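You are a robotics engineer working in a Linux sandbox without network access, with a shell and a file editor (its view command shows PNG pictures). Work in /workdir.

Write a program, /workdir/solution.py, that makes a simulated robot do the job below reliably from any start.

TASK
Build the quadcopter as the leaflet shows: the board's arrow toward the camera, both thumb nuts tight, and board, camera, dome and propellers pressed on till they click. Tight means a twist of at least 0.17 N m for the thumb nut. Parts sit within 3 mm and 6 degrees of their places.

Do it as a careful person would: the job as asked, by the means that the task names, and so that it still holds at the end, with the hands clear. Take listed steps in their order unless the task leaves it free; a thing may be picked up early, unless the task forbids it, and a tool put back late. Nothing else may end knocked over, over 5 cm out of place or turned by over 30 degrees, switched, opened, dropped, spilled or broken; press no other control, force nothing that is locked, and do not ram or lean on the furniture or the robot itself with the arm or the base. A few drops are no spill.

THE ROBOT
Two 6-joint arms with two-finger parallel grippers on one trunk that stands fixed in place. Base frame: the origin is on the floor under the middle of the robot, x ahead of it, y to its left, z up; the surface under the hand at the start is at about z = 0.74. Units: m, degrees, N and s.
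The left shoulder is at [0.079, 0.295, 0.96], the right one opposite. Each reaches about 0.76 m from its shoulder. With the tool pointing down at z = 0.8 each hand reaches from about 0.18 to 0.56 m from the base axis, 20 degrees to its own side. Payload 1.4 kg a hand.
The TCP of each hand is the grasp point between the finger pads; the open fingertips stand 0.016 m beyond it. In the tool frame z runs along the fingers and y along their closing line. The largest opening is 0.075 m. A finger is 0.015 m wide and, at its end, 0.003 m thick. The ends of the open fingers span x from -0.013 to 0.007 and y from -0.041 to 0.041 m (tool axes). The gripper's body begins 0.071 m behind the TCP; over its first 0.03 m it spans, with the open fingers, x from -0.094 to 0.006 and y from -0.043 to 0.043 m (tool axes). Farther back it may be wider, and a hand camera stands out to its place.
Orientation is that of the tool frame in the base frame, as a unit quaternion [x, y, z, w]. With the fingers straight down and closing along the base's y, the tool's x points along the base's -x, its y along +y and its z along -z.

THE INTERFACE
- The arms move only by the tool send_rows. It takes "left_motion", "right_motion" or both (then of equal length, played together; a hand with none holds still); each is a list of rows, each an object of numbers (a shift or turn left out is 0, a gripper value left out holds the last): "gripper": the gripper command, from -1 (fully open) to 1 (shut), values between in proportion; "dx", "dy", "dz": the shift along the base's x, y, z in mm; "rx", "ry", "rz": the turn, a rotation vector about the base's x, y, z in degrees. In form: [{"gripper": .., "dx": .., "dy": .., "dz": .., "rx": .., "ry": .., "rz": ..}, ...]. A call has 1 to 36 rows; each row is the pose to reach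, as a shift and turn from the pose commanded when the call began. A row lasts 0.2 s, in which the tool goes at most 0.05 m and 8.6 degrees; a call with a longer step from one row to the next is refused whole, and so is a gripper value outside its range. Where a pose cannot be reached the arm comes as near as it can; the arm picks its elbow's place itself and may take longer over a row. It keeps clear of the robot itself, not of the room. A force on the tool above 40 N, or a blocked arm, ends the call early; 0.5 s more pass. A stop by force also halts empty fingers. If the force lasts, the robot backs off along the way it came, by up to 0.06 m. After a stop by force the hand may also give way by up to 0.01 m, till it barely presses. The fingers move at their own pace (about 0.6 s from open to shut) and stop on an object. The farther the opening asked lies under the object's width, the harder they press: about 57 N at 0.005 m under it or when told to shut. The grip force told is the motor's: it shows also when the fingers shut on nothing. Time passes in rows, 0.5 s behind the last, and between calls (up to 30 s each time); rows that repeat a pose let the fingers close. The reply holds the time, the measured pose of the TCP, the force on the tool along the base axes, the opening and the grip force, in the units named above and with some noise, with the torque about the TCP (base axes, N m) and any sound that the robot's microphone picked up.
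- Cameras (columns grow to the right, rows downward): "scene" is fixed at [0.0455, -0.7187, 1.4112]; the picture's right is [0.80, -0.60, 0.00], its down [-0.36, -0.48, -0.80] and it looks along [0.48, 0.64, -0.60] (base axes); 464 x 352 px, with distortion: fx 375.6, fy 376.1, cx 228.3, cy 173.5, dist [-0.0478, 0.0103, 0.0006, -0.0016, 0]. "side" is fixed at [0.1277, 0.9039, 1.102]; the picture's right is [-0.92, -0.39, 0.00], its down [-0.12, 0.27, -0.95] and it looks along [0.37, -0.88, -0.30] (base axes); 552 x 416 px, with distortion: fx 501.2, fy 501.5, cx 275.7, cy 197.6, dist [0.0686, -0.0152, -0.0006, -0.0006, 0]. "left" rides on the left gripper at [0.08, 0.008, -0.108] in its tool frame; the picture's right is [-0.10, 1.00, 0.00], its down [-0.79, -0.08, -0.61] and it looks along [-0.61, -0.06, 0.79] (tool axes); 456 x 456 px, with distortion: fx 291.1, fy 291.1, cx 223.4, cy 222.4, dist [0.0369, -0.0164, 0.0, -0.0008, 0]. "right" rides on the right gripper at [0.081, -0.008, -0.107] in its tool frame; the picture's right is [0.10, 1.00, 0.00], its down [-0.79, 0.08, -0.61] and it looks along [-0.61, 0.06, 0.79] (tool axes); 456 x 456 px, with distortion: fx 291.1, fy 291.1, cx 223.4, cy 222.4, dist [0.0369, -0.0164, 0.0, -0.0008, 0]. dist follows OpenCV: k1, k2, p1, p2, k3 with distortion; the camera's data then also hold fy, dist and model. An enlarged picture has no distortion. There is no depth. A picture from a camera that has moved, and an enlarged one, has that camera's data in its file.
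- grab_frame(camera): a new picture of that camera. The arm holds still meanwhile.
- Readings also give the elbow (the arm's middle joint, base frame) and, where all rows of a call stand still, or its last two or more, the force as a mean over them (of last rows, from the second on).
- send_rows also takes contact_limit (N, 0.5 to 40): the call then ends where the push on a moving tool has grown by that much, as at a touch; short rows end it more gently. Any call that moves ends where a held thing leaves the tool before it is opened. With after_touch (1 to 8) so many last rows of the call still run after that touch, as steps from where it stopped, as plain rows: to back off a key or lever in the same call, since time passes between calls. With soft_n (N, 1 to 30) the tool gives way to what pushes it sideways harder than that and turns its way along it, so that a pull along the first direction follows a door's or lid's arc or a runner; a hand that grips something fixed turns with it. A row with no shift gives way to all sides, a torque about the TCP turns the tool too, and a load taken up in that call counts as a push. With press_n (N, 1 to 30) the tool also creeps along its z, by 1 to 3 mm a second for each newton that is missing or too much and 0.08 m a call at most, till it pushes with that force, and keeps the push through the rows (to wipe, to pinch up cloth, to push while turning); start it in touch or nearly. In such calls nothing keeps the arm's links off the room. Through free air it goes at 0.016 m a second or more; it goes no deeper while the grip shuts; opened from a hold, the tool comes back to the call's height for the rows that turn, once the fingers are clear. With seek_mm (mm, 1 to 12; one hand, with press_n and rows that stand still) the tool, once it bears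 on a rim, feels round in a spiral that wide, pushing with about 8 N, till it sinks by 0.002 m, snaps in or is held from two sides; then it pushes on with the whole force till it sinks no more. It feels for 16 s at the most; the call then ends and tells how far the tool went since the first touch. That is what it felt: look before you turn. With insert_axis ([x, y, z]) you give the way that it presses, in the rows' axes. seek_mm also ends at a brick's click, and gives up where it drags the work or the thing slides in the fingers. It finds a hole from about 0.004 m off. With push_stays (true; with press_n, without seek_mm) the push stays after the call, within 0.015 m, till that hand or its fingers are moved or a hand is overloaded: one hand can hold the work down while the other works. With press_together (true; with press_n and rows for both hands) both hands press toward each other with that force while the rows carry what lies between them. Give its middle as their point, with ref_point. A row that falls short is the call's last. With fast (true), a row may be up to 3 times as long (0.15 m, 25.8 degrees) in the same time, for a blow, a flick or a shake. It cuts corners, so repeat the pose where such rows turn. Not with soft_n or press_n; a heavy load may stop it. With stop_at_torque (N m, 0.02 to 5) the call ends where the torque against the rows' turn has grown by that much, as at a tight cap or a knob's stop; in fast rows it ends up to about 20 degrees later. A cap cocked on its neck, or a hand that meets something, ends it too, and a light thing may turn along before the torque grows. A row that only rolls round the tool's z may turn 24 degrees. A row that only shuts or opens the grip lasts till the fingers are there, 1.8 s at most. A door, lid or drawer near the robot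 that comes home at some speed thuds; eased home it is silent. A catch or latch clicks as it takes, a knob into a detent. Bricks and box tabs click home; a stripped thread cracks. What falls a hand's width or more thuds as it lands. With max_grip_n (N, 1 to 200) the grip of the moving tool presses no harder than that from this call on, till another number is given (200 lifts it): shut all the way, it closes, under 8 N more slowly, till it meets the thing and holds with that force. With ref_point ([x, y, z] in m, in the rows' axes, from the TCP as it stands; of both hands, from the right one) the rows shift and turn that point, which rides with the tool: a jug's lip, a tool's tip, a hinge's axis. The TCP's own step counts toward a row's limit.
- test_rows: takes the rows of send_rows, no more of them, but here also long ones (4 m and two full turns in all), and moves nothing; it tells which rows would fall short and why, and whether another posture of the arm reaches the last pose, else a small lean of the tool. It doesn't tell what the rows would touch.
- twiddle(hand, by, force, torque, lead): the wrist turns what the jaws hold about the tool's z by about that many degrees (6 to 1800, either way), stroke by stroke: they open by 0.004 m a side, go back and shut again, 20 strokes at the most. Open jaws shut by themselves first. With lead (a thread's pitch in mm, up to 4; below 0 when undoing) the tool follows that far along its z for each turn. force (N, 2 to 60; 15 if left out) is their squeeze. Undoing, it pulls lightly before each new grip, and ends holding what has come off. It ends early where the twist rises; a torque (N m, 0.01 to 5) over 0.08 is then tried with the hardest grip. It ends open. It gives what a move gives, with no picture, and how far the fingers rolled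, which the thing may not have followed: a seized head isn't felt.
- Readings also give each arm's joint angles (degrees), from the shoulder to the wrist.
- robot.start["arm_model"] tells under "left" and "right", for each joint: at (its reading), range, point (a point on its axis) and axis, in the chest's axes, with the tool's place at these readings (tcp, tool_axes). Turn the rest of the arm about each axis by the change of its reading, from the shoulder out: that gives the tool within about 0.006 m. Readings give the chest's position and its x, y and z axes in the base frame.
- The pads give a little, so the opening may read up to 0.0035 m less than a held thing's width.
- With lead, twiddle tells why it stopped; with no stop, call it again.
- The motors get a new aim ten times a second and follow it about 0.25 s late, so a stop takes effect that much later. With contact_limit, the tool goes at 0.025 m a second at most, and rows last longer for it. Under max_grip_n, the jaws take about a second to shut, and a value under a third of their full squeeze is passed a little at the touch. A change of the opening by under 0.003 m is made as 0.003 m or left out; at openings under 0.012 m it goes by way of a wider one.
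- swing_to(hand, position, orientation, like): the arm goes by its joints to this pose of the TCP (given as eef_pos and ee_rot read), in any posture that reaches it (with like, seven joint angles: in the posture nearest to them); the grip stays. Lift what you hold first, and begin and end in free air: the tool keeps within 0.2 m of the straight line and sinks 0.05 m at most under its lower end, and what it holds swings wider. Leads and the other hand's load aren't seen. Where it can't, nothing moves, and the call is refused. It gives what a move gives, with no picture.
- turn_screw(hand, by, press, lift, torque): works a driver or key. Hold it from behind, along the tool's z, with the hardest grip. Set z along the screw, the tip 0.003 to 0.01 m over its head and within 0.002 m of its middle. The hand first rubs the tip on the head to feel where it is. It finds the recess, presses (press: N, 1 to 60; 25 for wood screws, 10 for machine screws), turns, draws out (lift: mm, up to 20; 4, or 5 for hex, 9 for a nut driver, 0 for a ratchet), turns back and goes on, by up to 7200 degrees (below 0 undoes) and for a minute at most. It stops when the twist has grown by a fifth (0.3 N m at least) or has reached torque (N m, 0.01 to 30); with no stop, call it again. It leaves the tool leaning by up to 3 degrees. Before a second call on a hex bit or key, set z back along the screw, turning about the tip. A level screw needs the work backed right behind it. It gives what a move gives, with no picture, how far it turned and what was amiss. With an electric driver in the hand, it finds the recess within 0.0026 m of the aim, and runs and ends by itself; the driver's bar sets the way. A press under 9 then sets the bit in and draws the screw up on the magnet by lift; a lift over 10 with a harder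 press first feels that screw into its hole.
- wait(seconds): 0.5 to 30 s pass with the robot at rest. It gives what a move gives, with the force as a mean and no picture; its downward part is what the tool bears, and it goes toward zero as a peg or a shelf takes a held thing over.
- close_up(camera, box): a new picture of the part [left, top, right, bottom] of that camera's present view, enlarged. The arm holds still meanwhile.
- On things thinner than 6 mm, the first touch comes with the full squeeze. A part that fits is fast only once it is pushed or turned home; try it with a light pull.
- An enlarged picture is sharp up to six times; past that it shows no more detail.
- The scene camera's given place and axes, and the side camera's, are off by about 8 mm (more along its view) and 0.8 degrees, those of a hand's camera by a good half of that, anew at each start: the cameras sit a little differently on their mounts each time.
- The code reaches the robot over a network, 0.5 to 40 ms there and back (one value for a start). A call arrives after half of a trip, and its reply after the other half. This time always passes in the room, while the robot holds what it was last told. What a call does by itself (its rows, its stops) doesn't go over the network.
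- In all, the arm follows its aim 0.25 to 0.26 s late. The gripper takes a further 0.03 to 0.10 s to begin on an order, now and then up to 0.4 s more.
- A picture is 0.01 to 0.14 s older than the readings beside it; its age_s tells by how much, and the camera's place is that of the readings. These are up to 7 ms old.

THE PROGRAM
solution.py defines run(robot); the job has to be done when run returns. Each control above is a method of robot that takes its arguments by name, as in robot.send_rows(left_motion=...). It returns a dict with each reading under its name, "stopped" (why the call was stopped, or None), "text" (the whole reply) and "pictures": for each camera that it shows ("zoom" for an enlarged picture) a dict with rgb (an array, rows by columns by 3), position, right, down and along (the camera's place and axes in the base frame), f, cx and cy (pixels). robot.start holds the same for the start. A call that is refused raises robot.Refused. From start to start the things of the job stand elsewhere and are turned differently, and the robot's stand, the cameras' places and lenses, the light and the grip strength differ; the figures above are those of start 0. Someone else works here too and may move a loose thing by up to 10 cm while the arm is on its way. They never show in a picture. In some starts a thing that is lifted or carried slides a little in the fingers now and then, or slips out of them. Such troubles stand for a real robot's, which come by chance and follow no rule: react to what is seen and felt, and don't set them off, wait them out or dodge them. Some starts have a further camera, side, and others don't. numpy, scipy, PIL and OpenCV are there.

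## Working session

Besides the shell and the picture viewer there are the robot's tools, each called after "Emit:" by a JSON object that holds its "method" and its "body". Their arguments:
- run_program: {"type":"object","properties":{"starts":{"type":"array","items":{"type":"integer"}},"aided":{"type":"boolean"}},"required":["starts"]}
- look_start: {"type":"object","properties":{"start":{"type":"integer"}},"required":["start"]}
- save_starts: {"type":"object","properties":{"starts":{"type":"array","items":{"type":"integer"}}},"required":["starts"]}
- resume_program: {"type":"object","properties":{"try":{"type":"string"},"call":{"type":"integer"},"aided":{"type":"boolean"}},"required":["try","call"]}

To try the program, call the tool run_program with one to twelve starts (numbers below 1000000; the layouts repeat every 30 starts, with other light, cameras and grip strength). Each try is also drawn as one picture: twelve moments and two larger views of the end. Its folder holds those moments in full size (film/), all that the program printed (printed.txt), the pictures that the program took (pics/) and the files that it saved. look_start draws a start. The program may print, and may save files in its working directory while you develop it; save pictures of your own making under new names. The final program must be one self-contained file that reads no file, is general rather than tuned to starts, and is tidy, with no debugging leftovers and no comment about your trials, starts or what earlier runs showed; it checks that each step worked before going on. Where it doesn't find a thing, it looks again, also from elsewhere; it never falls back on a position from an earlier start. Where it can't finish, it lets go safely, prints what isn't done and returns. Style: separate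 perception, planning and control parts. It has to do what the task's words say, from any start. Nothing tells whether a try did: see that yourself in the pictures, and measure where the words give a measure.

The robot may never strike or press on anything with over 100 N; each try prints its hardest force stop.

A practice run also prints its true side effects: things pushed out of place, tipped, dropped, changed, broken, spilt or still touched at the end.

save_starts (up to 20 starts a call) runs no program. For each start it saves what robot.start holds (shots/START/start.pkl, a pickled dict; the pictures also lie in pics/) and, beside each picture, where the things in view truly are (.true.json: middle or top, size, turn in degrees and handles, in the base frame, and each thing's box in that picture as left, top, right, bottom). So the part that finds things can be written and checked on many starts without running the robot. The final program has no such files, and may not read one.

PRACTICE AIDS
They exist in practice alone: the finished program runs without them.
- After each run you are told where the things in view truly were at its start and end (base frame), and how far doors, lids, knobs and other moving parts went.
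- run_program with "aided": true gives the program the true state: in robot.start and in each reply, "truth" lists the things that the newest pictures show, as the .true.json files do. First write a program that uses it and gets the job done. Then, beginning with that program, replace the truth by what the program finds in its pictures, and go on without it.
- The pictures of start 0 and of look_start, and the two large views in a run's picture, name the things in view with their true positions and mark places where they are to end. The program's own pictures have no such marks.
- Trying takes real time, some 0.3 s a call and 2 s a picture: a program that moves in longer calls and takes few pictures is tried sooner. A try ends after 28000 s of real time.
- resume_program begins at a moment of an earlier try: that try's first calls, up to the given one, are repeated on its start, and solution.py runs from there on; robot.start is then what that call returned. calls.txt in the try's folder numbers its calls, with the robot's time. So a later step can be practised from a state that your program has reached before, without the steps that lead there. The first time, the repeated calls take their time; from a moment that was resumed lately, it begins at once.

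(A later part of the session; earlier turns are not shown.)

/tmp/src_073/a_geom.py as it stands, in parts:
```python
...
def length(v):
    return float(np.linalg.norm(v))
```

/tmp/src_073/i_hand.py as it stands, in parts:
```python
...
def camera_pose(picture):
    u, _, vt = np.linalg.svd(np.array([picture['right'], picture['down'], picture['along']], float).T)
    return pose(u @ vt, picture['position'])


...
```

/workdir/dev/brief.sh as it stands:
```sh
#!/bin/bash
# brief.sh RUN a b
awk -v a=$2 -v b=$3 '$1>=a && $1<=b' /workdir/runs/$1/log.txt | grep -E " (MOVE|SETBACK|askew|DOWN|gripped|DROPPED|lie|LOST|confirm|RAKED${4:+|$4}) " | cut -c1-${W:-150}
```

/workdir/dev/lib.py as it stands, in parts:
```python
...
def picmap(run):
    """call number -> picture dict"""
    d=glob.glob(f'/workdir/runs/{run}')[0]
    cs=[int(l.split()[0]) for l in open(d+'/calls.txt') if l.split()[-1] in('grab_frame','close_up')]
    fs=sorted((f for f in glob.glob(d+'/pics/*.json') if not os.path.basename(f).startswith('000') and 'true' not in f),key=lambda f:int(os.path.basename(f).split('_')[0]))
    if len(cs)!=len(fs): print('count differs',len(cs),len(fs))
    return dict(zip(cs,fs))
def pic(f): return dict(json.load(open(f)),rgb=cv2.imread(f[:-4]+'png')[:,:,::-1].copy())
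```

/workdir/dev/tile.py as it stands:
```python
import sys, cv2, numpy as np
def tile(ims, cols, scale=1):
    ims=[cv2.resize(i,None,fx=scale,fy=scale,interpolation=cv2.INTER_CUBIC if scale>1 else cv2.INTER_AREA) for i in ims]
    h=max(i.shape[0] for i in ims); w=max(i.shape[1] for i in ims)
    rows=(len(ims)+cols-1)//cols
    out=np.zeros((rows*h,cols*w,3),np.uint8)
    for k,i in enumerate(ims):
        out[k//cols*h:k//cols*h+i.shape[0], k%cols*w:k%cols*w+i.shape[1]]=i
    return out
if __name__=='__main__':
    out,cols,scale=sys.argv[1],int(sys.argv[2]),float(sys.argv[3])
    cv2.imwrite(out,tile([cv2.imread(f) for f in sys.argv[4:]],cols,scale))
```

Emit:
{"method": "run_program", "body": {"starts": [293,321,322,323,324,325,326,327,328,329,330,331]}}

```text
start 293: the program ran to its end; ended at 1476 s after 1434 calls; force stops 0; side effects: none; picture: runs/075_start293/film.png
truly, at the start (base frame, m): quadcopter hub middle [0.538, -0.114, 0.773], turned -92.0 degrees; motor arm middle [0.374, -0.159, 0.765], turned -59.0 degrees; rotor guard middle [0.691, -0.298, 0.754], turned -171.0 degrees; motor arm middle [0.538, 0.119, 0.765], turned -97.0 degrees; rotor guard middle [0.645, 0.093, 0.754], turned -22.0 degrees; motor arm middle [0.37, 0.265, 0.765], turned -10.0 degrees; rotor guard middle [0.672, 0.233, 0.754], turned 97.0 degrees; motor arm middle [0.56, -0.419, 0.765], turned -124.0 degrees; rotor guard middle [0.705, -0.447, 0.754], turned -157.0 degrees; top plate middle [0.547, -0.285, 0.748], turned 0.0 degrees; flight battery middle [0.675, -0.034, 0.755], turned -141.0 degrees; kit propeller middle [0.422, -0.372, 0.748], turned -48.0 degrees; kit propeller middle [0.542, 0.223, 0.748], turned -14.0 degrees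; kit propeller middle [0.51, 0.286, 0.748], turned -2.0 degrees; kit propeller middle [0.412, -0.482, 0.748], turned 144.0 degrees; control board middle [0.412, 0.131, 0.745], turned -162.0 degrees
truly, at the end (base frame, m): quadcopter hub middle [0.415, -0.013, 0.773], turned -91.0 degrees; motor arm middle [0.356, 0.047, 0.766], turned 135.0 degrees; rotor guard middle [0.506, -0.106, 0.778], turned -45.0 degrees; motor arm middle [0.355, -0.073, 0.766], turned -135.0 degrees; rotor guard middle [0.507, 0.078, 0.778], turned 46.0 degrees; motor arm middle [0.476, 0.046, 0.766], turned 45.0 degrees; rotor guard middle [0.324, 0.079, 0.778], turned 135.0 degrees; motor arm middle [0.475, -0.074, 0.766], turned -46.0 degrees; rotor guard middle [0.323, -0.104, 0.778], turned -135.0 degrees; top plate middle [0.416, -0.013, 0.772], turned -91.0 degrees; flight battery middle [0.415, -0.014, 0.783], turned -91.0 degrees; kit propeller middle [0.332, -0.096, 0.791], turned 44.0 degrees; kit propeller middle [0.333, 0.07, 0.791], turned -44.0 degrees; kit propeller middle [0.499, 0.07, 0.791], turned 44.0 degrees; kit propeller middle [0.498, -0.098, 0.791], turned 136.0 degrees; control board middle [0.415, -0.013, 0.756], turned -91.0 degrees
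Setback: the right hand was stopped on its way.

start 321: the program ran to its end; ended at 1396 s after 1398 calls; force stops 0; side effects: none; picture: runs/075_start321/film.png
truly, at the start (base frame, m): quadcopter hub middle [0.453, 0.031, 0.773], turned -90.0 degrees; motor arm middle [0.327, -0.192, 0.765], turned -84.0 degrees; rotor guard middle [0.543, -0.24, 0.754], turned -89.0 degrees; motor arm middle [0.3, 0.176, 0.765], turned 4.0 degrees; rotor guard middle [0.541, 0.209, 0.754], turned 87.0 degrees; motor arm middle [0.401, 0.212, 0.765], turned 96.0 degrees; rotor guard middle [0.531, 0.349, 0.754], turned -96.0 degrees; motor arm middle [0.437, -0.281, 0.765], turned -91.0 degrees; rotor guard middle [0.61, -0.38, 0.754], turned 148.0 degrees; top plate middle [0.456, -0.112, 0.748], turned 13.0 degrees; flight battery middle [0.234, 0.091, 0.755], turned -152.0 degrees; kit propeller middle [0.312, -0.357, 0.748], turned 70.0 degrees; kit propeller middle [0.404, 0.307, 0.748], turned -7.0 degrees; kit propeller middle [0.271, 0.338, 0.748], turned 179.0 degrees; kit propeller middle [0.459, -0.394, 0.748], turned 4.0 degrees; control board middle [0.578, 0.048, 0.745], turned 175.0 degrees
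truly, at the end (base frame, m): quadcopter hub middle [0.353, -0.002, 0.773], turned -92.0 degrees; motor arm middle [0.291, -0.06, 0.766], turned -137.0 degrees; rotor guard middle [0.259, -0.09, 0.778], turned -136.0 degrees; motor arm middle [0.296, 0.06, 0.766], turned 133.0 degrees; rotor guard middle [0.449, 0.086, 0.778], turned 42.0 degrees; motor arm middle [0.416, 0.056, 0.766], turned 42.0 degrees; rotor guard middle [0.266, 0.094, 0.778], turned 131.0 degrees; motor arm middle [0.411, -0.064, 0.766], turned -48.0 degrees; rotor guard middle [0.442, -0.097, 0.778], turned -47.0 degrees; top plate middle [0.354, -0.002, 0.772], turned 88.0 degrees; flight battery middle [0.353, -0.003, 0.783], turned -93.0 degrees; kit propeller middle [0.267, -0.082, 0.791], turned 43.0 degrees; kit propeller middle [0.273, 0.084, 0.791], turned -47.0 degrees; kit propeller middle [0.44, 0.078, 0.791], turned -139.0 degrees; kit propeller middle [0.433, -0.088, 0.791], turned 133.0 degrees; control board middle [0.353, -0.002, 0.756], turned -92.0 degrees
Setback: the right hand was stopped.
Setback: the yellow guard is not where it was.
Setback: the yellow guard is not where it was.
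Setback: the right hand was stopped on its way.

start 322: the program ran to its end; ended at 1377 s after 1375 calls; force stops 1, the hardest at 40 N; side effects: none; picture: runs/075_start322/film.png
truly, at the start (base frame, m): quadcopter hub middle [0.5, -0.065, 0.773], turned -90.0 degrees; motor arm middle [0.348, -0.24, 0.765], turned 141.0 degrees; rotor guard middle [0.659, -0.271, 0.754], turned -68.0 degrees; motor arm middle [0.4, 0.167, 0.765], turned 67.0 degrees; rotor guard middle [0.515, 0.169, 0.754], turned 87.0 degrees; motor arm middle [0.618, 0.006, 0.765], turned 69.0 degrees; rotor guard middle [0.533, 0.306, 0.754], turned 92.0 degrees; motor arm middle [0.486, -0.318, 0.765], turned -83.0 degrees; rotor guard middle [0.641, -0.402, 0.754], turned -88.0 degrees; top plate middle [0.49, -0.2, 0.748], turned 0.0 degrees; flight battery middle [0.3, -0.052, 0.755], turned 2.0 degrees; kit propeller middle [0.451, -0.434, 0.748], turned 14.0 degrees; kit propeller middle [0.42, 0.308, 0.748], turned 111.0 degrees; kit propeller middle [0.305, 0.109, 0.748], turned -89.0 degrees; kit propeller middle [0.301, -0.361, 0.748], turned -27.0 degrees; control board middle [0.336, 0.299, 0.745], turned 123.0 degrees
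truly, at the end (base frame, m): quadcopter hub middle [0.366, -0.03, 0.773], turned -93.0 degrees; motor arm middle [0.303, -0.087, 0.766], turned -138.0 degrees; rotor guard middle [0.453, -0.125, 0.778], turned -47.0 degrees; motor arm middle [0.309, 0.033, 0.766], turned 133.0 degrees; rotor guard middle [0.278, 0.065, 0.778], turned 133.0 degrees; motor arm middle [0.429, 0.027, 0.766], turned 43.0 degrees; rotor guard middle [0.462, 0.058, 0.778], turned 42.0 degrees; motor arm middle [0.423, -0.093, 0.766], turned -48.0 degrees; rotor guard middle [0.27, -0.116, 0.778], turned -139.0 degrees; top plate middle [0.365, -0.03, 0.772], turned -93.0 degrees; flight battery middle [0.365, -0.03, 0.783], turned -93.0 degrees; kit propeller middle [0.279, -0.109, 0.791], turned 41.0 degrees; kit propeller middle [0.286, 0.057, 0.791], turned 134.0 degrees; kit propeller middle [0.452, 0.05, 0.791], turned 41.0 degrees; kit propeller middle [0.445, -0.117, 0.791], turned -47.0 degrees; control board middle [0.366, -0.03, 0.756], turned -93.0 degrees

start 323: the program ran to its end; ended at 1462 s after 1396 calls; force stops 0; side effects: none; picture: runs/075_start323/film.png
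truly, at the start (base frame, m): quadcopter hub middle [0.538, -0.114, 0.773], turned -92.0 degrees; motor arm middle [0.374, -0.159, 0.765], turned -59.0 degrees; rotor guard middle [0.691, -0.298, 0.754], turned -171.0 degrees; motor arm middle [0.538, 0.119, 0.765], turned -97.0 degrees; rotor guard middle [0.645, 0.093, 0.754], turned -22.0 degrees; motor arm middle [0.37, 0.265, 0.765], turned -10.0 degrees; rotor guard middle [0.672, 0.233, 0.754], turned 97.0 degrees; motor arm middle [0.56, -0.419, 0.765], turned -124.0 degrees; rotor guard middle [0.705, -0.447, 0.754], turned -157.0 degrees; top plate middle [0.547, -0.285, 0.748], turned 0.0 degrees; flight battery middle [0.675, -0.034, 0.755], turned -141.0 degrees; kit propeller middle [0.422, -0.372, 0.748], turned -48.0 degrees; kit propeller middle [0.542, 0.223, 0.748], turned -14.0 degrees; kit propeller middle [0.51, 0.286, 0.748], turned -2.0 degrees; kit propeller middle [0.412, -0.482, 0.748], turned 144.0 degrees; control board middle [0.412, 0.131, 0.745], turned -162.0 degrees
truly, at the end (base frame, m): quadcopter hub middle [0.411, -0.011, 0.773], turned -94.0 degrees; motor arm middle [0.355, 0.053, 0.766], turned 132.0 degrees; rotor guard middle [0.497, -0.107, 0.778], turned -48.0 degrees; motor arm middle [0.347, -0.067, 0.766], turned -138.0 degrees; rotor guard middle [0.509, 0.074, 0.778], turned 40.0 degrees; motor arm middle [0.475, 0.046, 0.766], turned 41.0 degrees; rotor guard middle [0.325, 0.087, 0.778], turned 131.0 degrees; motor arm middle [0.467, -0.074, 0.766], turned -48.0 degrees; rotor guard middle [0.314, -0.096, 0.778], turned -138.0 degrees; top plate middle [0.411, -0.011, 0.772], turned -94.0 degrees; flight battery middle [0.41, -0.01, 0.783], turned -94.0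 degrees; kit propeller middle [0.323, -0.089, 0.791], turned 40.0 degrees; kit propeller middle [0.333, 0.078, 0.791], turned -48.0 degrees; kit propeller middle [0.5, 0.067, 0.791], turned 40.0 degrees; kit propeller middle [0.489, -0.099, 0.791], turned 134.0 degrees; control board middle [0.411, -0.011, 0.756], turned -94.0 degrees

start 324: the program ran to its end; ended at 1332 s after 1309 calls; force stops 0; side effects: none; picture: runs/075_start324/film.png
truly, at the start (base frame, m): quadcopter hub middle [0.456, 0.058, 0.773], turned -89.0 degrees; motor arm middle [0.253, -0.18, 0.765], turned -85.0 degrees; rotor guard middle [0.578, -0.185, 0.754], turned -94.0 degrees; motor arm middle [0.262, 0.27, 0.765], turned 109.0 degrees; rotor guard middle [0.551, 0.263, 0.754], turned 87.0 degrees; motor arm middle [0.374, 0.315, 0.765], turned 167.0 degrees; rotor guard middle [0.551, 0.387, 0.754], turned 97.0 degrees; motor arm middle [0.427, -0.23, 0.765], turned -93.0 degrees; rotor guard middle [0.73, -0.318, 0.754], turned 151.0 degrees; top plate middle [0.44, -0.1, 0.748], turned 0.0 degrees; flight battery middle [0.596, 0.152, 0.755], turned -119.0 degrees; kit propeller middle [0.334, -0.272, 0.748], turned -11.0 degrees; kit propeller middle [0.273, 0.106, 0.748], turned -29.0 degrees; kit propeller middle [0.31, 0.404, 0.748], turned -18.0 degrees; kit propeller middle [0.422, -0.366, 0.748], turned 0.0 degrees; control board middle [0.276, 0.008, 0.745], turned -15.0 degrees
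truly, at the end (base frame, m): quadcopter hub middle [0.363, 0.045, 0.773], turned -91.0 degrees; motor arm middle [0.303, -0.014, 0.766], turned -136.0 degrees; rotor guard middle [0.455, -0.046, 0.778], turned -44.0 degrees; motor arm middle [0.304, 0.106, 0.766], turned 135.0 degrees; rotor guard middle [0.273, 0.138, 0.778], turned 134.0 degrees; motor arm middle [0.425, 0.104, 0.766], turned 44.0 degrees; rotor guard middle [0.457, 0.135, 0.778], turned 44.0 degrees; motor arm middle [0.423, -0.015, 0.766], turned -46.0 degrees; rotor guard middle [0.27, -0.045, 0.778], turned -137.0 degrees; top plate middle [0.364, 0.045, 0.772], turned -91.0 degrees; flight battery middle [0.363, 0.045, 0.783], turned -91.0 degrees; kit propeller middle [0.28, -0.037, 0.791], turned 43.0 degrees; kit propeller middle [0.281, 0.129, 0.791], turned -44.0 degrees; kit propeller middle [0.448, 0.127, 0.791], turned 43.0 degrees; kit propeller middle [0.446, -0.038, 0.791], turned -44.0 degrees; control board middle [0.363, 0.045, 0.756], turned -90.0 degrees
Setback: the black plate is not where it was.

start 325: the program ran to its end; ended at 1324 s after 1372 calls; force stops 0; side effects: none; picture: runs/075_start325/film.png
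truly, at the start (base frame, m): quadcopter hub middle [0.468, 0.04, 0.773], turned -88.0 degrees; motor arm middle [0.442, -0.225, 0.765], turned -93.0 degrees; rotor guard middle [0.635, -0.185, 0.754], turned -82.0 degrees; motor arm middle [0.441, 0.344, 0.765], turned -163.0 degrees; rotor guard middle [0.63, 0.264, 0.754], turned -93.0 degrees; motor arm middle [0.534, 0.179, 0.765], turned 89.0 degrees; rotor guard middle [0.612, 0.395, 0.754], turned 93.0 degrees; motor arm middle [0.641, 0.023, 0.765], turned -73.0 degrees; rotor guard middle [0.663, -0.34, 0.754], turned 57.0 degrees; top plate middle [0.445, -0.105, 0.748], turned -5.0 degrees; flight battery middle [0.314, 0.378, 0.755], turned -72.0 degrees; kit propeller middle [0.52, -0.333, 0.748], turned 13.0 degrees; kit propeller middle [0.437, 0.435, 0.748], turned 4.0 degrees; kit propeller middle [0.322, 0.262, 0.748], turned 44.0 degrees; kit propeller middle [0.329, -0.342, 0.748], turned 20.0 degrees; control board middle [0.313, -0.059, 0.745], turned -174.0 degrees
truly, at the end (base frame, m): quadcopter hub middle [0.365, -0.003, 0.773], turned -92.0 degrees; motor arm middle [0.303, -0.06, 0.766], turned -137.0 degrees; rotor guard middle [0.453, -0.097, 0.778], turned -47.0 degrees; motor arm middle [0.308, 0.06, 0.766], turned 133.0 degrees; rotor guard middle [0.461, 0.085, 0.778], turned 42.0 degrees; motor arm middle [0.428, 0.055, 0.766], turned 43.0 degrees; rotor guard middle [0.277, 0.092, 0.778], turned 134.0 degrees; motor arm middle [0.423, -0.065, 0.766], turned -47.0 degrees; rotor guard middle [0.27, -0.091, 0.778], turned -137.0 degrees; top plate middle [0.366, -0.003, 0.772], turned -92.0 degrees; flight battery middle [0.365, -0.002, 0.783], turned -92.0 degrees;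 kit propeller middle [0.279, -0.083, 0.791], turned 42.0 degrees; kit propeller middle [0.286, 0.084, 0.791], turned -46.0 degrees; kit propeller middle [0.452, 0.077, 0.791], turned 41.0 degrees; kit propeller middle [0.445, -0.089, 0.791], turned -47.0 degrees; control board middle [0.365, -0.003, 0.756], turned -92.0 degrees
Setback: the green board is not where it was.
Setback: the white dome is not where it was.
Setback: the white dome is not where it was.

start 326: the program ran to its end; ended at 1323 s after 1319 calls; force stops 0; side effects: none; picture: runs/075_start326/film.png
truly, at the start (base frame, m): quadcopter hub middle [0.507, -0.07, 0.773], turned -92.0 degrees; motor arm middle [0.44, -0.336, 0.765], turned -125.0 degrees; rotor guard middle [0.57, -0.294, 0.754], turned -89.0 degrees; motor arm middle [0.319, 0.231, 0.765], turned 94.0 degrees; rotor guard middle [0.565, 0.137, 0.754], turned -176.0 degrees; motor arm middle [0.463, 0.2, 0.765], turned 76.0 degrees; rotor guard middle [0.58, 0.284, 0.754], turned 163.0 degrees; motor arm middle [0.314, -0.19, 0.765], turned -34.0 degrees; rotor guard middle [0.8, -0.303, 0.754], turned -176.0 degrees; top plate middle [0.49, -0.2, 0.748], turned 0.0 degrees; flight battery middle [0.446, 0.067, 0.755], turned -157.0 degrees; kit propeller middle [0.343, -0.329, 0.748], turned -102.0 degrees; kit propeller middle [0.37, 0.209, 0.748], turned -89.0 degrees; kit propeller middle [0.443, 0.303, 0.748], turned -9.0 degrees; kit propeller middle [0.336, -0.441, 0.748], turned -157.0 degrees; control board middle [0.35, 0.025, 0.745], turned 160.0 degrees
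truly, at the end (base frame, m): quadcopter hub middle [0.364, -0.043, 0.773], turned -91.0 degrees; motor arm middle [0.303, -0.101, 0.766], turned -136.0 degrees; rotor guard middle [0.455, -0.135, 0.778], turned -44.0 degrees; motor arm middle [0.305, 0.018, 0.766], turned 135.0 degrees; rotor guard middle [0.273, 0.049, 0.778], turned 136.0 degrees; motor arm middle [0.425, 0.016, 0.766], turned 44.0 degrees; rotor guard middle [0.457, 0.047, 0.778], turned 44.0 degrees; motor arm middle [0.423, -0.104, 0.766], turned -45.0 degrees; rotor guard middle [0.27, -0.132, 0.778], turned -136.0 degrees; top plate middle [0.364, -0.042, 0.772], turned -92.0 degrees; flight battery middle [0.364, -0.042, 0.783], turned -91.0 degrees; kit propeller middle [0.279, -0.124, 0.791], turned -137.0 degrees; kit propeller middle [0.282, 0.042, 0.791], turned -43.0 degrees; kit propeller middle [0.449, 0.039, 0.791], turned 43.0 degrees; kit propeller middle [0.446, -0.127, 0.791], turned 136.0 degrees; control board middle [0.364, -0.043, 0.756], turned -91.0 degrees

start 327: the program ran to its end; ended at 1358 s after 1316 calls; force stops 0; side effects: none; picture: runs/075_start327/film.png
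truly, at the start (base frame, m): quadcopter hub middle [0.45, -0.065, 0.773], turned -90.0 degrees; motor arm middle [0.275, -0.355, 0.765], turned -117.0 degrees; rotor guard middle [0.548, -0.31, 0.754], turned -93.0 degrees; motor arm middle [0.264, 0.159, 0.765], turned 112.0 degrees; rotor guard middle [0.515, 0.081, 0.754], turned -90.0 degrees; motor arm middle [0.388, 0.106, 0.765], turned -176.0 degrees; rotor guard middle [0.551, 0.281, 0.754], turned 90.0 degrees; motor arm middle [0.402, -0.323, 0.765], turned 135.0 degrees; rotor guard middle [0.641, -0.437, 0.754], turned 80.0 degrees; top plate middle [0.44, -0.2, 0.748], turned 0.0 degrees; flight battery middle [0.59, -0.093, 0.755], turned -81.0 degrees; kit propeller middle [0.386, -0.449, 0.748], turned -18.0 degrees; kit propeller middle [0.384, 0.221, 0.748], turned 60.0 degrees; kit propeller middle [0.687, 0.241, 0.748], turned 82.0 degrees; kit propeller middle [0.513, -0.447, 0.748], turned 86.0 degrees; control board middle [0.291, -0.168, 0.745], turned -112.0 degrees
truly, at the end (base frame, m): quadcopter hub middle [0.369, 0.013, 0.773], turned -91.0 degrees; motor arm middle [0.308, -0.045, 0.766], turned -137.0 degrees; rotor guard middle [0.275, -0.076, 0.778], turned -136.0 degrees; motor arm middle [0.311, 0.075, 0.766], turned 134.0 degrees; rotor guard middle [0.28, 0.107, 0.778], turned 134.0 degrees; motor arm middle [0.431, 0.072, 0.766], turned 44.0 degrees; rotor guard middle [0.463, 0.103, 0.778], turned 43.0 degrees; motor arm middle [0.428, -0.048, 0.766], turned -46.0 degrees; rotor guard middle [0.459, -0.08, 0.778], turned -46.0 degrees; top plate middle [0.369, 0.013, 0.772], turned -92.0 degrees; flight battery middle [0.368, 0.013, 0.783], turned -92.0 degrees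; kit propeller middle [0.284, -0.068, 0.791], turned 43.0 degrees; kit propeller middle [0.288, 0.099, 0.791], turned -46.0 degrees; kit propeller middle [0.454, 0.094, 0.791], turned -137.0 degrees; kit propeller middle [0.451, -0.072, 0.791], turned -45.0 degrees; control board middle [0.369, 0.013, 0.756], turned -91.0 degrees
Setback: the orange prop is not held as it should be.

start 328: the program ran to its end; ended at 1332 s after 1317 calls; force stops 0; side effects: none; picture: runs/075_start328/film.png
truly, at the start (base frame, m): quadcopter hub middle [0.553, -0.101, 0.773], turned 83.0 degrees; motor arm middle [0.284, -0.193, 0.765], turned -67.0 degrees; rotor guard middle [0.523, -0.336, 0.754], turned -104.0 degrees; motor arm middle [0.344, 0.099, 0.765], turned 77.0 degrees; rotor guard middle [0.546, 0.1, 0.754], turned 96.0 degrees; motor arm middle [0.276, 0.252, 0.765], turned 37.0 degrees; rotor guard middle [0.576, 0.239, 0.754], turned 86.0 degrees; motor arm middle [0.395, -0.337, 0.765], turned -94.0 degrees; rotor guard middle [0.543, -0.497, 0.754], turned 145.0 degrees; top plate middle [0.402, -0.162, 0.748], turned -101.0 degrees; flight battery middle [0.4, -0.044, 0.755], turned -95.0 degrees; kit propeller middle [0.29, -0.427, 0.748], turned 23.0 degrees; kit propeller middle [0.239, 0.089, 0.748], turned 99.0 degrees; kit propeller middle [0.442, 0.254, 0.748], turned 0.0 degrees; kit propeller middle [0.343, -0.508, 0.748], turned -1.0 degrees; control board middle [0.299, -0.017, 0.745], turned -51.0 degrees
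truly, at the end (base frame, m): quadcopter hub middle [0.355, -0.061, 0.773], turned -99.0 degrees; motor arm middle [0.286, -0.11, 0.766], turned -145.0 degrees; rotor guard middle [0.25, -0.136, 0.778], turned -144.0 degrees; motor arm middle [0.305, 0.007, 0.765], turned 127.0 degrees; rotor guard middle [0.279, 0.043, 0.778], turned 127.0 degrees; motor arm middle [0.424, -0.01, 0.766], turned 37.0 degrees; rotor guard middle [0.459, 0.017, 0.778], turned 37.0 degrees; motor arm middle [0.405, -0.13, 0.766], turned -54.0 degrees; rotor guard middle [0.431, -0.166, 0.778], turned -54.0 degrees; top plate middle [0.355, -0.061, 0.772], turned -99.0 degrees; flight battery middle [0.354, -0.06, 0.783], turned -99.0 degrees; kit propeller middle [0.26, -0.129, 0.791], turned 35.0 degrees; kit propeller middle [0.285, 0.034, 0.791], turned 128.0 degrees; kit propeller middle [0.449, 0.01, 0.791], turned 36.0 degrees; kit propeller middle [0.424, -0.156, 0.791], turned -52.0 degrees; control board middle [0.355, -0.061, 0.756], turned -99.0 degrees
Setback: the orange prop is not held as it should be.

start 329: the program ran to its end; ended at 1324 s after 1317 calls; force stops 0; side effects: none; picture: runs/075_start329/film.png
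truly, at the start (base frame, m): quadcopter hub middle [0.574, 0.066, 0.773], turned 98.0 degrees; motor arm middle [0.332, -0.266, 0.765], turned -107.0 degrees; rotor guard middle [0.585, -0.192, 0.754], turned -90.0 degrees; motor arm middle [0.328, 0.371, 0.765], turned -101.0 degrees; rotor guard middle [0.578, 0.253, 0.754], turned 90.0 degrees; motor arm middle [0.477, 0.292, 0.765], turned 91.0 degrees; rotor guard middle [0.699, 0.386, 0.754], turned -91.0 degrees; motor arm middle [0.471, -0.258, 0.765], turned -89.0 degrees; rotor guard middle [0.617, -0.325, 0.754], turned 28.0 degrees; top plate middle [0.523, -0.075, 0.748], turned 5.0 degrees; flight battery middle [0.34, 0.182, 0.755], turned -5.0 degrees; kit propeller middle [0.391, -0.002, 0.748], turned -126.0 degrees; kit propeller middle [0.474, 0.16, 0.748], turned -91.0 degrees; kit propeller middle [0.566, 0.434, 0.748], turned 10.0 degrees; kit propeller middle [0.475, -0.354, 0.748], turned -175.0 degrees; control board middle [0.401, 0.275, 0.745], turned 133.0 degrees
truly, at the end (base frame, m): quadcopter hub middle [0.362, 0.001, 0.773], turned -93.0 degrees; motor arm middle [0.299, -0.056, 0.766], turned -137.0 degrees; rotor guard middle [0.449, -0.094, 0.778], turned -48.0 degrees; motor arm middle [0.305, 0.064, 0.766], turned 133.0 degrees; rotor guard middle [0.458, 0.089, 0.778], turned 42.0 degrees; motor arm middle [0.425, 0.059, 0.766], turned 43.0 degrees; rotor guard middle [0.266, -0.086, 0.778], turned -138.0 degrees; motor arm middle [0.419, -0.061, 0.766], turned -48.0 degrees; rotor guard middle [0.275, 0.097, 0.778], turned 133.0 degrees; top plate middle [0.363, 0.001, 0.772], turned 87.0 degrees; flight battery middle [0.362, 0.002, 0.783], turned 87.0 degrees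; kit propeller middle [0.275, -0.078, 0.791], turned -139.0 degrees; kit propeller middle [0.283, 0.088, 0.791], turned -47.0 degrees; kit propeller middle [0.449, 0.081, 0.791], turned 41.0 degrees; kit propeller middle [0.441, -0.085, 0.791], turned 133.0 degrees; control board middle [0.362, 0.001, 0.756], turned -93.0 degrees

start 330: the program ran to its end; ended at 1323 s after 1361 calls; force stops 0; side effects: none; picture: runs/075_start330/film.png
truly, at the start (base frame, m): quadcopter hub middle [0.515, 0.034, 0.773], turned 179.0 degrees; motor arm middle [0.477, -0.193, 0.765], turned -165.0 degrees; rotor guard middle [0.454, -0.354, 0.754], turned 132.0 degrees; motor arm middle [0.459, 0.146, 0.765], turned -178.0 degrees; rotor guard middle [0.621, 0.267, 0.754], turned 89.0 degrees; motor arm middle [0.481, 0.264, 0.765], turned 92.0 degrees; rotor guard middle [0.596, 0.393, 0.754], turned -78.0 degrees; motor arm middle [0.634, -0.167, 0.765], turned -113.0 degrees; rotor guard middle [0.678, -0.345, 0.754], turned -71.0 degrees; top plate middle [0.49, -0.1, 0.748], turned 0.0 degrees; flight battery middle [0.295, 0.305, 0.755], turned 24.0 degrees; kit propeller middle [0.295, -0.302, 0.748], turned -96.0 degrees; kit propeller middle [0.364, 0.382, 0.748], turned 175.0 degrees; kit propeller middle [0.442, 0.426, 0.748], turned 1.0 degrees; kit propeller middle [0.374, 0.022, 0.748], turned 3.0 degrees; control board middle [0.372, 0.31, 0.745], turned 150.0 degrees
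truly, at the end (base frame, m): quadcopter hub middle [0.37, -0.004, 0.773], turned -95.0 degrees; motor arm middle [0.305, -0.058, 0.766], turned -140.0 degrees; rotor guard middle [0.454, -0.104, 0.778], turned -49.0 degrees; motor arm middle [0.316, 0.061, 0.766], turned 130.0 degrees; rotor guard middle [0.471, 0.078, 0.778], turned 39.0 degrees; motor arm middle [0.436, 0.05, 0.766], turned 39.0 degrees; rotor guard middle [0.287, 0.095, 0.778], turned 130.0 degrees; motor arm middle [0.425, -0.07, 0.766], turned -50.0 degrees; rotor guard middle [0.27, -0.087, 0.778], turned -140.0 degrees; top plate middle [0.371, -0.004, 0.772], turned -95.0 degrees; flight battery middle [0.371, -0.003, 0.783], turned 85.0 degrees; kit propeller middle [0.28, -0.079, 0.791], turned -141.0 degrees; kit propeller middle [0.295, 0.086, 0.791], turned 131.0 degrees; kit propeller middle [0.461, 0.07, 0.791], turned 38.0 degrees; kit propeller middle [0.445, -0.095, 0.791], turned -48.0 degrees; control board middle [0.37, -0.004, 0.756], turned -96.0 degrees

start 331: the program ran to its end; ended at 1369 s after 1348 calls; force stops 0; side effects: none; picture: runs/075_start331/film.png
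truly, at the start (base frame, m): quadcopter hub middle [0.455, -0.007, 0.773], turned -76.0 degrees; motor arm middle [0.413, -0.27, 0.765], turned -89.0 degrees; rotor guard middle [0.568, -0.235, 0.754], turned -81.0 degrees; motor arm middle [0.277, 0.347, 0.765], turned -48.0 degrees; rotor guard middle [0.522, 0.197, 0.754], turned 154.0 degrees; motor arm middle [0.399, 0.174, 0.765], turned 110.0 degrees; rotor guard middle [0.576, 0.336, 0.754], turned 97.0 degrees; motor arm middle [0.343, -0.421, 0.765], turned 6.0 degrees; rotor guard middle [0.597, -0.371, 0.754], turned -84.0 degrees; top plate middle [0.44, -0.15, 0.748], turned 0.0 degrees; flight battery middle [0.605, -0.102, 0.755], turned -87.0 degrees; kit propeller middle [0.312, -0.329, 0.748], turned -23.0 degrees; kit propeller middle [0.399, 0.308, 0.748], turned 9.0 degrees; kit propeller middle [0.416, 0.381, 0.748], turned 6.0 degrees; kit propeller middle [0.311, -0.216, 0.748], turned 124.0 degrees; control board middle [0.314, 0.063, 0.745], turned 84.0 degrees
truly, at the end (base frame, m): quadcopter hub middle [0.401, -0.003, 0.773], turned -95.0 degrees; motor arm middle [0.336, -0.058, 0.765], turned -140.0 degrees; rotor guard middle [0.485, -0.102, 0.778], turned -49.0 degrees; motor arm middle [0.346, 0.062, 0.766], turned 129.0 degrees; rotor guard middle [0.318, 0.097, 0.778], turned 129.0 degrees; motor arm middle [0.466, 0.051, 0.766], turned 40.0 degrees; rotor guard middle [0.501, 0.079, 0.778], turned 39.0 degrees; motor arm middle [0.456, -0.068, 0.765], turned -49.0 degrees; rotor guard middle [0.302, -0.087, 0.778], turned -140.0 degrees; top plate middle [0.402, -0.003, 0.772], turned -95.0 degrees; flight battery middle [0.402, -0.003, 0.783], turned -95.0 degrees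; kit propeller middle [0.311, -0.079, 0.791], turned 40.0 degrees; kit propeller middle [0.326, 0.088, 0.791], turned -50.0 degrees; kit propeller middle [0.491, 0.072, 0.791], turned -141.0 degrees; kit propeller middle [0.477, -0.093, 0.791], turned 132.0 degrees; control board middle [0.401, -0.003, 0.756], turned -95.0 degrees
Setback: the yellow guard is not where it was.
Setback: the yellow guard is not where it was.
```

```bash
cd /workdir; dev/brief.sh 075_start293 0 9999 | grep -E "battery|SETBACK"; echo; grep -n "stopped=[^N]" runs/075_start322/log.txt | cut -c1-420; echo; for s in 293 321; do grep "stopped=[^N]" runs/075_start$s/log.txt | cut -c1-260; done
```

```text
22 14s confirm teal battery 0.87 213.00 (0.81 1.00) 1.90
293 288s MOVE teal battery right 14.17 tilt 58.00 [66.57 -4.34] [61.06 -6.71] 39.68 aside
311 318s confirm teal battery 0.92 180.60 (0.76 1.00) 0.65
311 318s RAKED teal battery loose [66.88 -4.23] 38.82 [65.49 -4.76] 35.51 [61.06 -6.71] 39.68
311 318s MOVE teal battery right 12.18 tilt 52.00 [65.49 -4.76] [62.22 -6.56] 50.20 aside
326 339s confirm teal battery 0.93 174.20 (0.77 1.00) 4.22
326 339s RAKED teal battery loose [65.54 -4.7 ] 35.80 [63.69 -5.83] 40.68 [62.22 -6.56] 50.20
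326 339s MOVE teal battery right 10.44 tilt 58.00 [63.69 -5.83] [56.61 -9.74] 80.64 aside
341 359s confirm teal battery 0.87 238.00 (0.85 1.00) 3.72
341 359s RAKED teal battery loose [63.72 -5.8 ] 40.77 [58.27 -8.88] 61.34 [56.61 -9.74] 80.64
341 359s MOVE teal battery right 10.44 tilt 40.00 [58.27 -8.88] [ 47. -36.] 60.00 aside
353 369s gripped teal battery 36.30 36.70
357 375s SETBACK the right hand was stopped on its way
357 375s MOVE teal battery right 3.87 tilt 39.99 [ 45.99 -35.85] [ 49. -40.] 90.00 aside
1340 1396s MOVE teal battery right 0.80 tilt 8.00 [ 48.88 -39.98] [40.53 -2.03] 88.78 seat
1350 1406s gripped teal battery 36.60 36.70

730:248 243s rows left 1 {} stopped=stopped in row 1 (left hand): the force on the tool passed its limit at 40 N (the readings are from after the stop); the commanded pose is now the measured one  left joints allow a turn about the tool's z of=[80.0, -160.0] stops so far=1, the hardest at 40 N stopped in row 1 (left hand)=the force on the tool passed its limit at 40 N (the readings are from after the stop); the comma

357 375s rows right 9 {} stopped=stopped in row 9 (right hand): the arm was blocked; the commanded pose is now the measured one  right joints allow a turn about the tool's z of=[100.0, -140.0] stops so far=1 stopped in row 9 (right hand)=the arm was blocked; t
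184 168s rows right 3 {} stopped=stopped in row 3 (right hand): the held thing left the tool; the commanded pose is now the measured one  right joints allow a turn about the tool's z of=[20.0, -220.0] stopped in row 3 (right hand)=the held thing left the tool;
1079 1115s rows right 9 {} stopped=stopped in row 9 (right hand): the arm was blocked; the commanded pose is now the measured one  right joints allow a turn about the tool's z of=[150.0, -90.0] stops so far=1 stopped in row 9 (right hand)=the arm was blocked; 
```

```bash
cd /workdir && for s in 321 324 325 327 328 331; do echo == $s; dev/brief.sh 075_start$s 0 9999 | grep -B2 -A2 SETBACK | cut -c1-140; done
```

```text
== 321
171 153s MOVE black plate right 5.02 tilt 0.00 [ 45.7  -10.74] [ 27. -26.] 120.00 aside
183 167s gripped black plate 43.50 44.20
184 168s SETBACK the right hand was stopped
188 172s confirm black plate 0.84 573.80 (0.95 1.00) 0.30
188 172s lie black plate 0.00 0.84 0.34 [(0.34, 0.84, 0), (0.34, 0.84, 0), (0.22, 0.89, 180), (0.22, 0.88, 180)]
--
1040 1061s MOVE yellow guard right 3.88 tilt 0.00 [ 54.34 -22.42] [43.25 -8.45] -49.17 seat
1045 1070s LOST yellow guard
1045 1070s SETBACK the yellow guard is not where it was
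1047 1074s LOST yellow guard
1048 1074s confirm yellow guard 0.08 661.80 (0.28 0.99) 1.68
--
1057 1086s MOVE yellow guard right 3.86 tilt 0.00 [ 54.33 -22.34] [43.24 -8.45] -49.17 seat
1061 1095s LOST yellow guard
1061 1095s SETBACK the yellow guard is not where it was
1066 1100s confirm yellow guard 0.87 742.20 (1.00 1.00) 0.37
1066 1100s MOVE yellow guard right 4.75 tilt 0.00 [ 54.51 -22.36] [26.68 -7.33] -137.97 seat
1074 1109s gripped yellow guard 36.50 39.20
1079 1115s SETBACK the right hand was stopped on its way
1079 1115s MOVE yellow guard right 1.31 tilt 0.21 [26.11 -7.81] [27.15 -7.23] -137.64 seat
1097 1125s MOVE yellow guard right 6.11 tilt 40.00 [ 62.25 -38.29] [ 47. -28.] 180.00 aside
== 324
394 363s MOVE black plate right 1.10 tilt 8.00 [ 34.9  -18.09] [35.3   4.36] 89.88 seat
399 370s LOST black plate
399 370s SETBACK the black plate is not where it was
403 373s confirm black plate 0.77 567.20 (0.97 1.00) 2.59
403 373s MOVE black plate right 3.63 tilt 0.00 [ 27.94 -15.03] [35.25  4.38] 90.04 seat
== 325
97 86s lie green board 0.00 0.81 0.31 [(0.31, 0.81, 0), (0.18, 0.68, 0), (0.14, 0.63, 0), (0.14, 0.63, 0)]
99 88s LOST green board
99 88s SETBACK the green board is not where it was
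105 96s confirm green board 0.91 265.80 (0.92 1.00) 1.80
105 96s lie green board 0.00 0.90 0.40 [(0.4, 0.9, 0), (0.26, 0.77, 0), (0.14, 0.65, 0), (0.13, 0.64, 0)]
--
1320 1283s confirm white dome 0.30 58.00 (0.28 1.00) 1.11
1321 1283s confirm white dome 0.06 105.20 (0.99 1.00) 0.12
1321 1283s SETBACK the white dome is not where it was
1325 1285s confirm white dome 0.72 89.60 (0.99 1.00) 1.02
1325 1285s MOVE white dome left 1.71 tilt 16.00 [55.3  18.06] [41.42 -0.4 ] -33.01 seat
--
1332 1288s confirm white dome 0.32 58.00 (0.26 1.00) 0.05
1333 1288s confirm white dome 0.19 75.20 (0.92 1.00) 0.31
1333 1288s SETBACK the white dome is not where it was
1337 1291s confirm white dome 0.72 89.20 (0.92 1.00) 0.54
1337 1291s MOVE white dome left 1.74 tilt 16.00 [55.27 18.13] [41.41 -0.36] -3.01 seat
== 327
1179 1222s MOVE orange prop left 8.75 tilt 40.00 [68.23 24.72] [51. 24.] 120.00 aside
1190 1236s gripped orange prop 14.00 15.00
1197 1242s SETBACK the orange prop is not held as it should be
1203 1247s confirm orange prop 0.79 233.40 (0.99 1.00) 1.93
1203 1247s lie orange prop 0.00 0.80 0.30 [(0.3, 0.8, 0), (0.3, 0.79, 0), (0.15, 0.66, 180), (0.15, 0.66, 180), (0.04, 0.55, 90), (0.03, 0.5
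== 328
1153 1180s MOVE orange prop left 2.72 tilt 8.00 [43.9  27.42] [44.9   3.16] 39.43 seat
1163 1189s gripped orange prop 13.70 15.00
1164 1190s SETBACK the orange prop is not held as it should be
1167 1192s confirm orange prop 0.80 212.80 (0.99 1.00) 0.49
1167 1192s lie orange prop 0.00 0.80 0.30 [(0.3, 0.8, 0), (0.3, 0.8, 0), (0.22, 0.74, 180), (0.22, 0.73, 180), (-0.13, 0.26, 90), (-0.13, 0.
== 331
266 272s MOVE yellow guard left 1.91 tilt 16.00 [52.63 19.63] [49. 24.] 150.00 aside
273 280s LOST yellow guard
273 280s SETBACK the yellow guard is not where it was
278 284s confirm yellow guard 0.87 658.20 (0.99 1.00) 0.44
278 284s MOVE purple nut right 2.08 tilt 0.00 [25.2  -7.99] [ 47. -20.] 0.00 aside
--
1021 1068s MOVE yellow guard left 4.53 tilt 16.00 [57.19 32.84] [48.1   8.04] 42.27 seat
1029 1077s LOST yellow guard
1029 1077s SETBACK the yellow guard is not where it was
1034 1081s confirm yellow guard 0.83 768.00 (0.99 1.00) 0.74
1034 1081s MOVE yellow guard left 5.16 tilt 16.00 [57.05 32.95] [48.09  8.04] 42.28 seat
```

```bash
cd /workdir && awk '$1>=354 && $1<=359' runs/075_start293/log.txt | grep -E " (rows|Q) " | sed 's/right joints allow.*stops so far/.. stops so far/; s/stopped in row [0-9]* (right hand)=.* F / F /' | cut -c1-420; echo; awk '$1>=1075 && $1<=1081' runs/075_start321/log.txt | grep -E " (rows|Q) " | sed 's/right joints allow.*stops so far/.. stops so far/; s/stopped in row [0-9]* (right hand)=.* F / F /'| cut -c1-420; echo; awk '$1>=236 && $1<=252' runs/075_start322/log.txt | grep -E " (rows|PRESS|HOLD|SHOVE|MOVE) " | sed 's/[a-z]* joints allow a turn about the tool.s z of=[^]]*]//; s/stopped in row [0-9]* (left hand)=.* F / F /'| cut -c1-330; grep -h "arm was blocked" runs/0[4-7]*/log.txt | wc -l;  grep -l "arm was blocked" runs/0[4-7]*/log.txt
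```

```text
354 371s rows right 4 {} stopped=None  right joints allow a turn about the tool's z of=[70.0, 0.0] F [-8.4, -4.5, -2.2] M [0.13, -0.03, -0.04] w 0.04
354 371s Q right True True True 27.328 69.883 26.623 61.698 29.338 45.712 27.328 71.789 28.190 62.748 28.754 45.606 -0.502 1.000 -1.000 1.000 -0.223 -0.527 -0.033 -0.017 -0.252 0.215 -0.004 0.003 0.082 0.324 0.100 0.136 0.115 0.190
356 372s rows right 2 {} stopped=None  right joints allow a turn about the tool's z of=[70.0, 0.0] F [2.2, 2.2, -3.7] M [-0.05, 0.0, -0.03] w 0.04
356 372s Q right False True True 27.268 74.842 14.721 73.104 28.796 45.483 27.132 74.631 17.014 72.929 28.504 45.273 -0.192 -1.000 -1.000 1.000 -0.078 -0.207 -0.033 -0.017 -0.252 0.215 -0.004 0.003 0.082 0.324 0.100 0.136 0.115 0.190
357 375s rows right 9 {} stopped=stopped in row 9 (right hand): the arm was blocked; the commanded pose is now the measured one  .. stops so far=1  F [-6.2, -0.1, -1.0] M [-0.01, -0.09, -0.05] w 0.04
359 377s rows right 6 {} stopped=None  .. stops so far=1 F [-2.4, 1.2, -0.9] M [-0.01, 0.07, -0.08] w 0.04
359 377s Q right True True True -13.945 25.394 108.985 10.988 -10.892 -12.353 -13.788 25.736 109.336 12.325 -10.438 -12.286 -1.000 1.000 -1.000 -1.000 -1.000 -1.000 -0.033 -0.017 -0.252 0.215 -0.004 0.003 0.082 0.324 0.100 0.136 0.115 0.190

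1075 1110s rows right 3 {} stopped=None  right joints allow a turn about the tool's z of=[0.0, 0.0] F [-1.0, -1.0, -0.9] M [0.01, 0.01, -0.03] w 0.04
1075 1110s Q right True True True 11.897 64.167 37.113 85.612 -2.249 -109.047 11.759 67.311 34.019 88.087 -2.325 -109.128 0.324 -1.000 -1.000 1.000 -0.010 0.324 0.169 -0.090 -0.032 -0.036 0.057 0.073 0.098 0.320 0.173 0.386 0.176 0.257
1077 1111s rows right 1 {} stopped=None  right hand out of reach, approached as far as the arm can=row 1 (row 1: joint 4 at its end (1 is at the shoulder); short by 0.003 m and 2.0 degrees) right joints allow a turn about the tool's z of=[0.0, 0.0] F [5.6, 1.5, -0.3] M [0.07, 0.0, -0.07] w 0.04
1077 1111s Q right False False True 11.740 68.578 27.733 93.331 -2.131 -109.084 11.760 64.301 36.146 86.769 -2.221 -109.133 0.065 1.000 -1.000 1.000 -0.009 0.065 0.169 -0.090 -0.032 -0.036 0.057 0.073 0.098 0.320 0.173 0.386 0.176 0.257
1079 1115s rows right 9 {} stopped=stopped in row 9 (right hand): the arm was blocked; the commanded pose is now the measured one  .. stops so far=1  F [-2.5, -2.9, -1.3] M [0.03, -0.06, 0.01] w 0.04
1081 1116s rows right 2 {} stopped=None  .. stops so far=1 F [-2.8, -2.9, 1.2] M [-0.01, 0.0, -0.01] w 0.04
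1081 1116s Q right True True True 45.444 26.404 103.423 57.304 -2.846 -29.767 45.630 26.123 103.507 56.774 -3.088 -29.890 -1.000 1.000 -1.000 -1.000 0.421 -1.000 0.169 -0.090 -0.032 -0.036 0.057 0.073 0.098 0.320 0.173 0.386 0.176 0.257

236 228s rows left 2 {} stopped=None   F [0.7, -1.1, 1.1] M [0.0, 0.02, 0.02] w 0.03
238 230s rows left 3 {} stopped=None   F [-2.9, 2.8, 2.3] M [-0.07, 0.0, -0.01] w 0.03
240 231s rows left 1 {} stopped=None   F [-1.1, 0.3, -2.2] M [-0.03, -0.03, 0.05] w 0.03
241 231s rows left 1 {} stopped=None   F [0.8, -2.2, 1.7] M [0.06, 0.04, -0.01] w 0.03
243 233s rows left 3 {} stopped=None   F [-0.4, 0.1, 1.5] M [0.03, 0.04, -0.03] w 0.03
245 236s rows left 12 {'press_n': 15, 'insert_axis': [0, 0, -1], 'push_stays': True} stopped=None   F [1.7, -3.9, 12.6] M [0.03, 0.26, -0.07] w 0.03
245 236s PRESS 15 False [1.7, -3.9, 12.6] [ 2.32  0.93 -0.02  0.18 -0.37  0.12]
246 239s rows left 12 {'press_n': 23, 'insert_axis': [0, 0, -1], 'push_stays': True} stopped=None   heard=snap F [-4.5, 4.0, 22.1] M [-0.2, 0.4, -0.06] w 0.03
246 239s PRESS 23 True [-4.5, 4.0, 22.1] [ 1.06  1.27 -2.62  0.58  0.2   0.12]
247 242s rows left 12 {'press_n': 1, 'insert_axis': [0, 0, -1], 'push_stays': True} stopped=None   F [2.4, -4.0, 6.9] M [0.12, 0.15, 0.07] w 0.03
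248 243s rows left 1 {} stopped=stopped in row 1 (left hand): the force on the tool passed its limit at 40 N (the readings are from after the stop); the commanded pose is now the measured one   stops so far=1, the hardest at 40 N  F [0.2, 0.8, 0.4] M [0.05, 0.04, 0.01] w 0.04
249 243s rows left 1 {} stopped=None   stops so far=1, the hardest at 40 N F [-0.2, 0.2, 0.4] M [0.04, 0.05, 0.0] w 0.04
250 244s rows left 2 {} stopped=None   stops so far=1, the hardest at 40 N F [0.9, -1.5, -1.0] M [-0.01, -0.01, -0.01] w 0.04
252 244s MOVE black plate right 2.25 tilt 0.00 [ 48.17 -19.47] [ 53. -22.] -30.00 aside
6
runs/041_start111/log.txt
runs/042_start146/log.txt
runs/043_start146/log.txt
runs/048_start192/log.txt
runs/075_start293/log.txt
runs/075_start321/log.txt
```

```bash
cd /workdir && cat > /tmp/t11.py <<'E'
exec(open('/workdir/dev/lib.py').read())
for run in ('074_start293','075_start293'):
    pm=picmap(run); out=[]
    for c,f in pm.items():
        if c>330 or 'zoom' in f: continue
        p=pic(f); hsv=cv2.cvtColor(p['rgb'],cv2.COLOR_RGB2HSV); m=((hsv[...,0]>72)&(hsv[...,0]<97)&(hsv[...,1]>120)&(hsv[...,2]>35)).astype(np.uint8)
        n,lab,st,ce=cv2.connectedComponentsWithStats(m)
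        for k in range(1,n):
            if st[k,4]<200: continue
            C=camera_pose(p); d=C[:3,:3]@np.r_[(ce[k]-(p['cx'],p['cy']))/p['f'],1]; q=C[:3,3]+d*(0.76-C[2,3])/d[2]
            if d[2]<0 and length(q[:2]-(.69,0))<.15: out.append(f"{c}{os.path.basename(f).split('_')[1][0]}({q[0]*100:.0f},{q[1]*100:.0f})")
    print(run,' '.join(out))
E
python3 /tmp/t11.py; dev/brief.sh 075_start293 0 300 | grep MOVE; ls runs/075_start293 | grep snap_ | sed 's/snap_//;s/.pkl//' | sort -n | head -14 | tr '\n' ' '; sed -n 286,299p runs/074_start293/calls.txt | tr '\n' ';'
```

```text
074_start293 56r(67,-6) 75r(64,-2) 75r(66,-5) 79l(70,-6) 100r(67,-5) 100r(65,-2) 162l(73,-5)
075_start293 27l(69,-8) 54r(67,-6) 73r(64,-2) 73r(66,-5) 77l(70,-6) 98r(67,-5) 266l(69,-7) 299r(69,-6) 314r(68,-6)
73 69s MOVE purple nut left 0.60 tilt 0.00 [39.47  0.76] [45. 18.] 0.00 aside
94 89s MOVE purple nut right 1.76 tilt 0.00 [34.45 -0.36] [ 45. -22.] 0.00 aside
115 109s MOVE white dome right 2.06 tilt 16.00 [45.2   0.98] [ 41. -28.] 0.00 aside
135 126s MOVE grey hub right 2.67 tilt 32.00 [ 52.75 -12.08] [40.5 -2. ] -90.00 aside
155 140s MOVE red arm left 2.38 tilt 8.00 [52.52  7.94] [55. 16.] -30.00 aside
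175 161s MOVE red arm right 1.42 tilt 0.00 [ 37.91 -19.32] [ 37. -22.] 60.00 aside
196 183s MOVE red camera left 3.17 tilt 0.00 [33.64 11.3 ] [37. 18.] 180.00 aside
216 203s MOVE red camera left 0.62 tilt 0.00 [36.81 17.95] [34.5  -2.27] -89.86 seat
263 257s MOVE green board left 0.27 tilt 0.00 [40.3  12.58] [40.27 -2.27] -89.80 seat
293 288s MOVE teal battery right 14.17 tilt 58.00 [66.57 -4.34] [61.06 -6.71] 39.68 aside
73 94 115 135 155 175 196 216 254 263 293 311 326 341 286 273.5 s send_rows;287 276.4 s send_rows;288 279.4 s send_rows;289 280.1 s send_rows;290 281.0 s send_rows;291 281.0 s grab_frame;292 281.2 s close_up;293 286.9 s send_rows;294 287.6 s swing_to;295 291.5 s send_rows;296 295.1 s send_rows;297 296.1 s wait;298 296.1 s grab_frame;299 296.2 s close_up;
```

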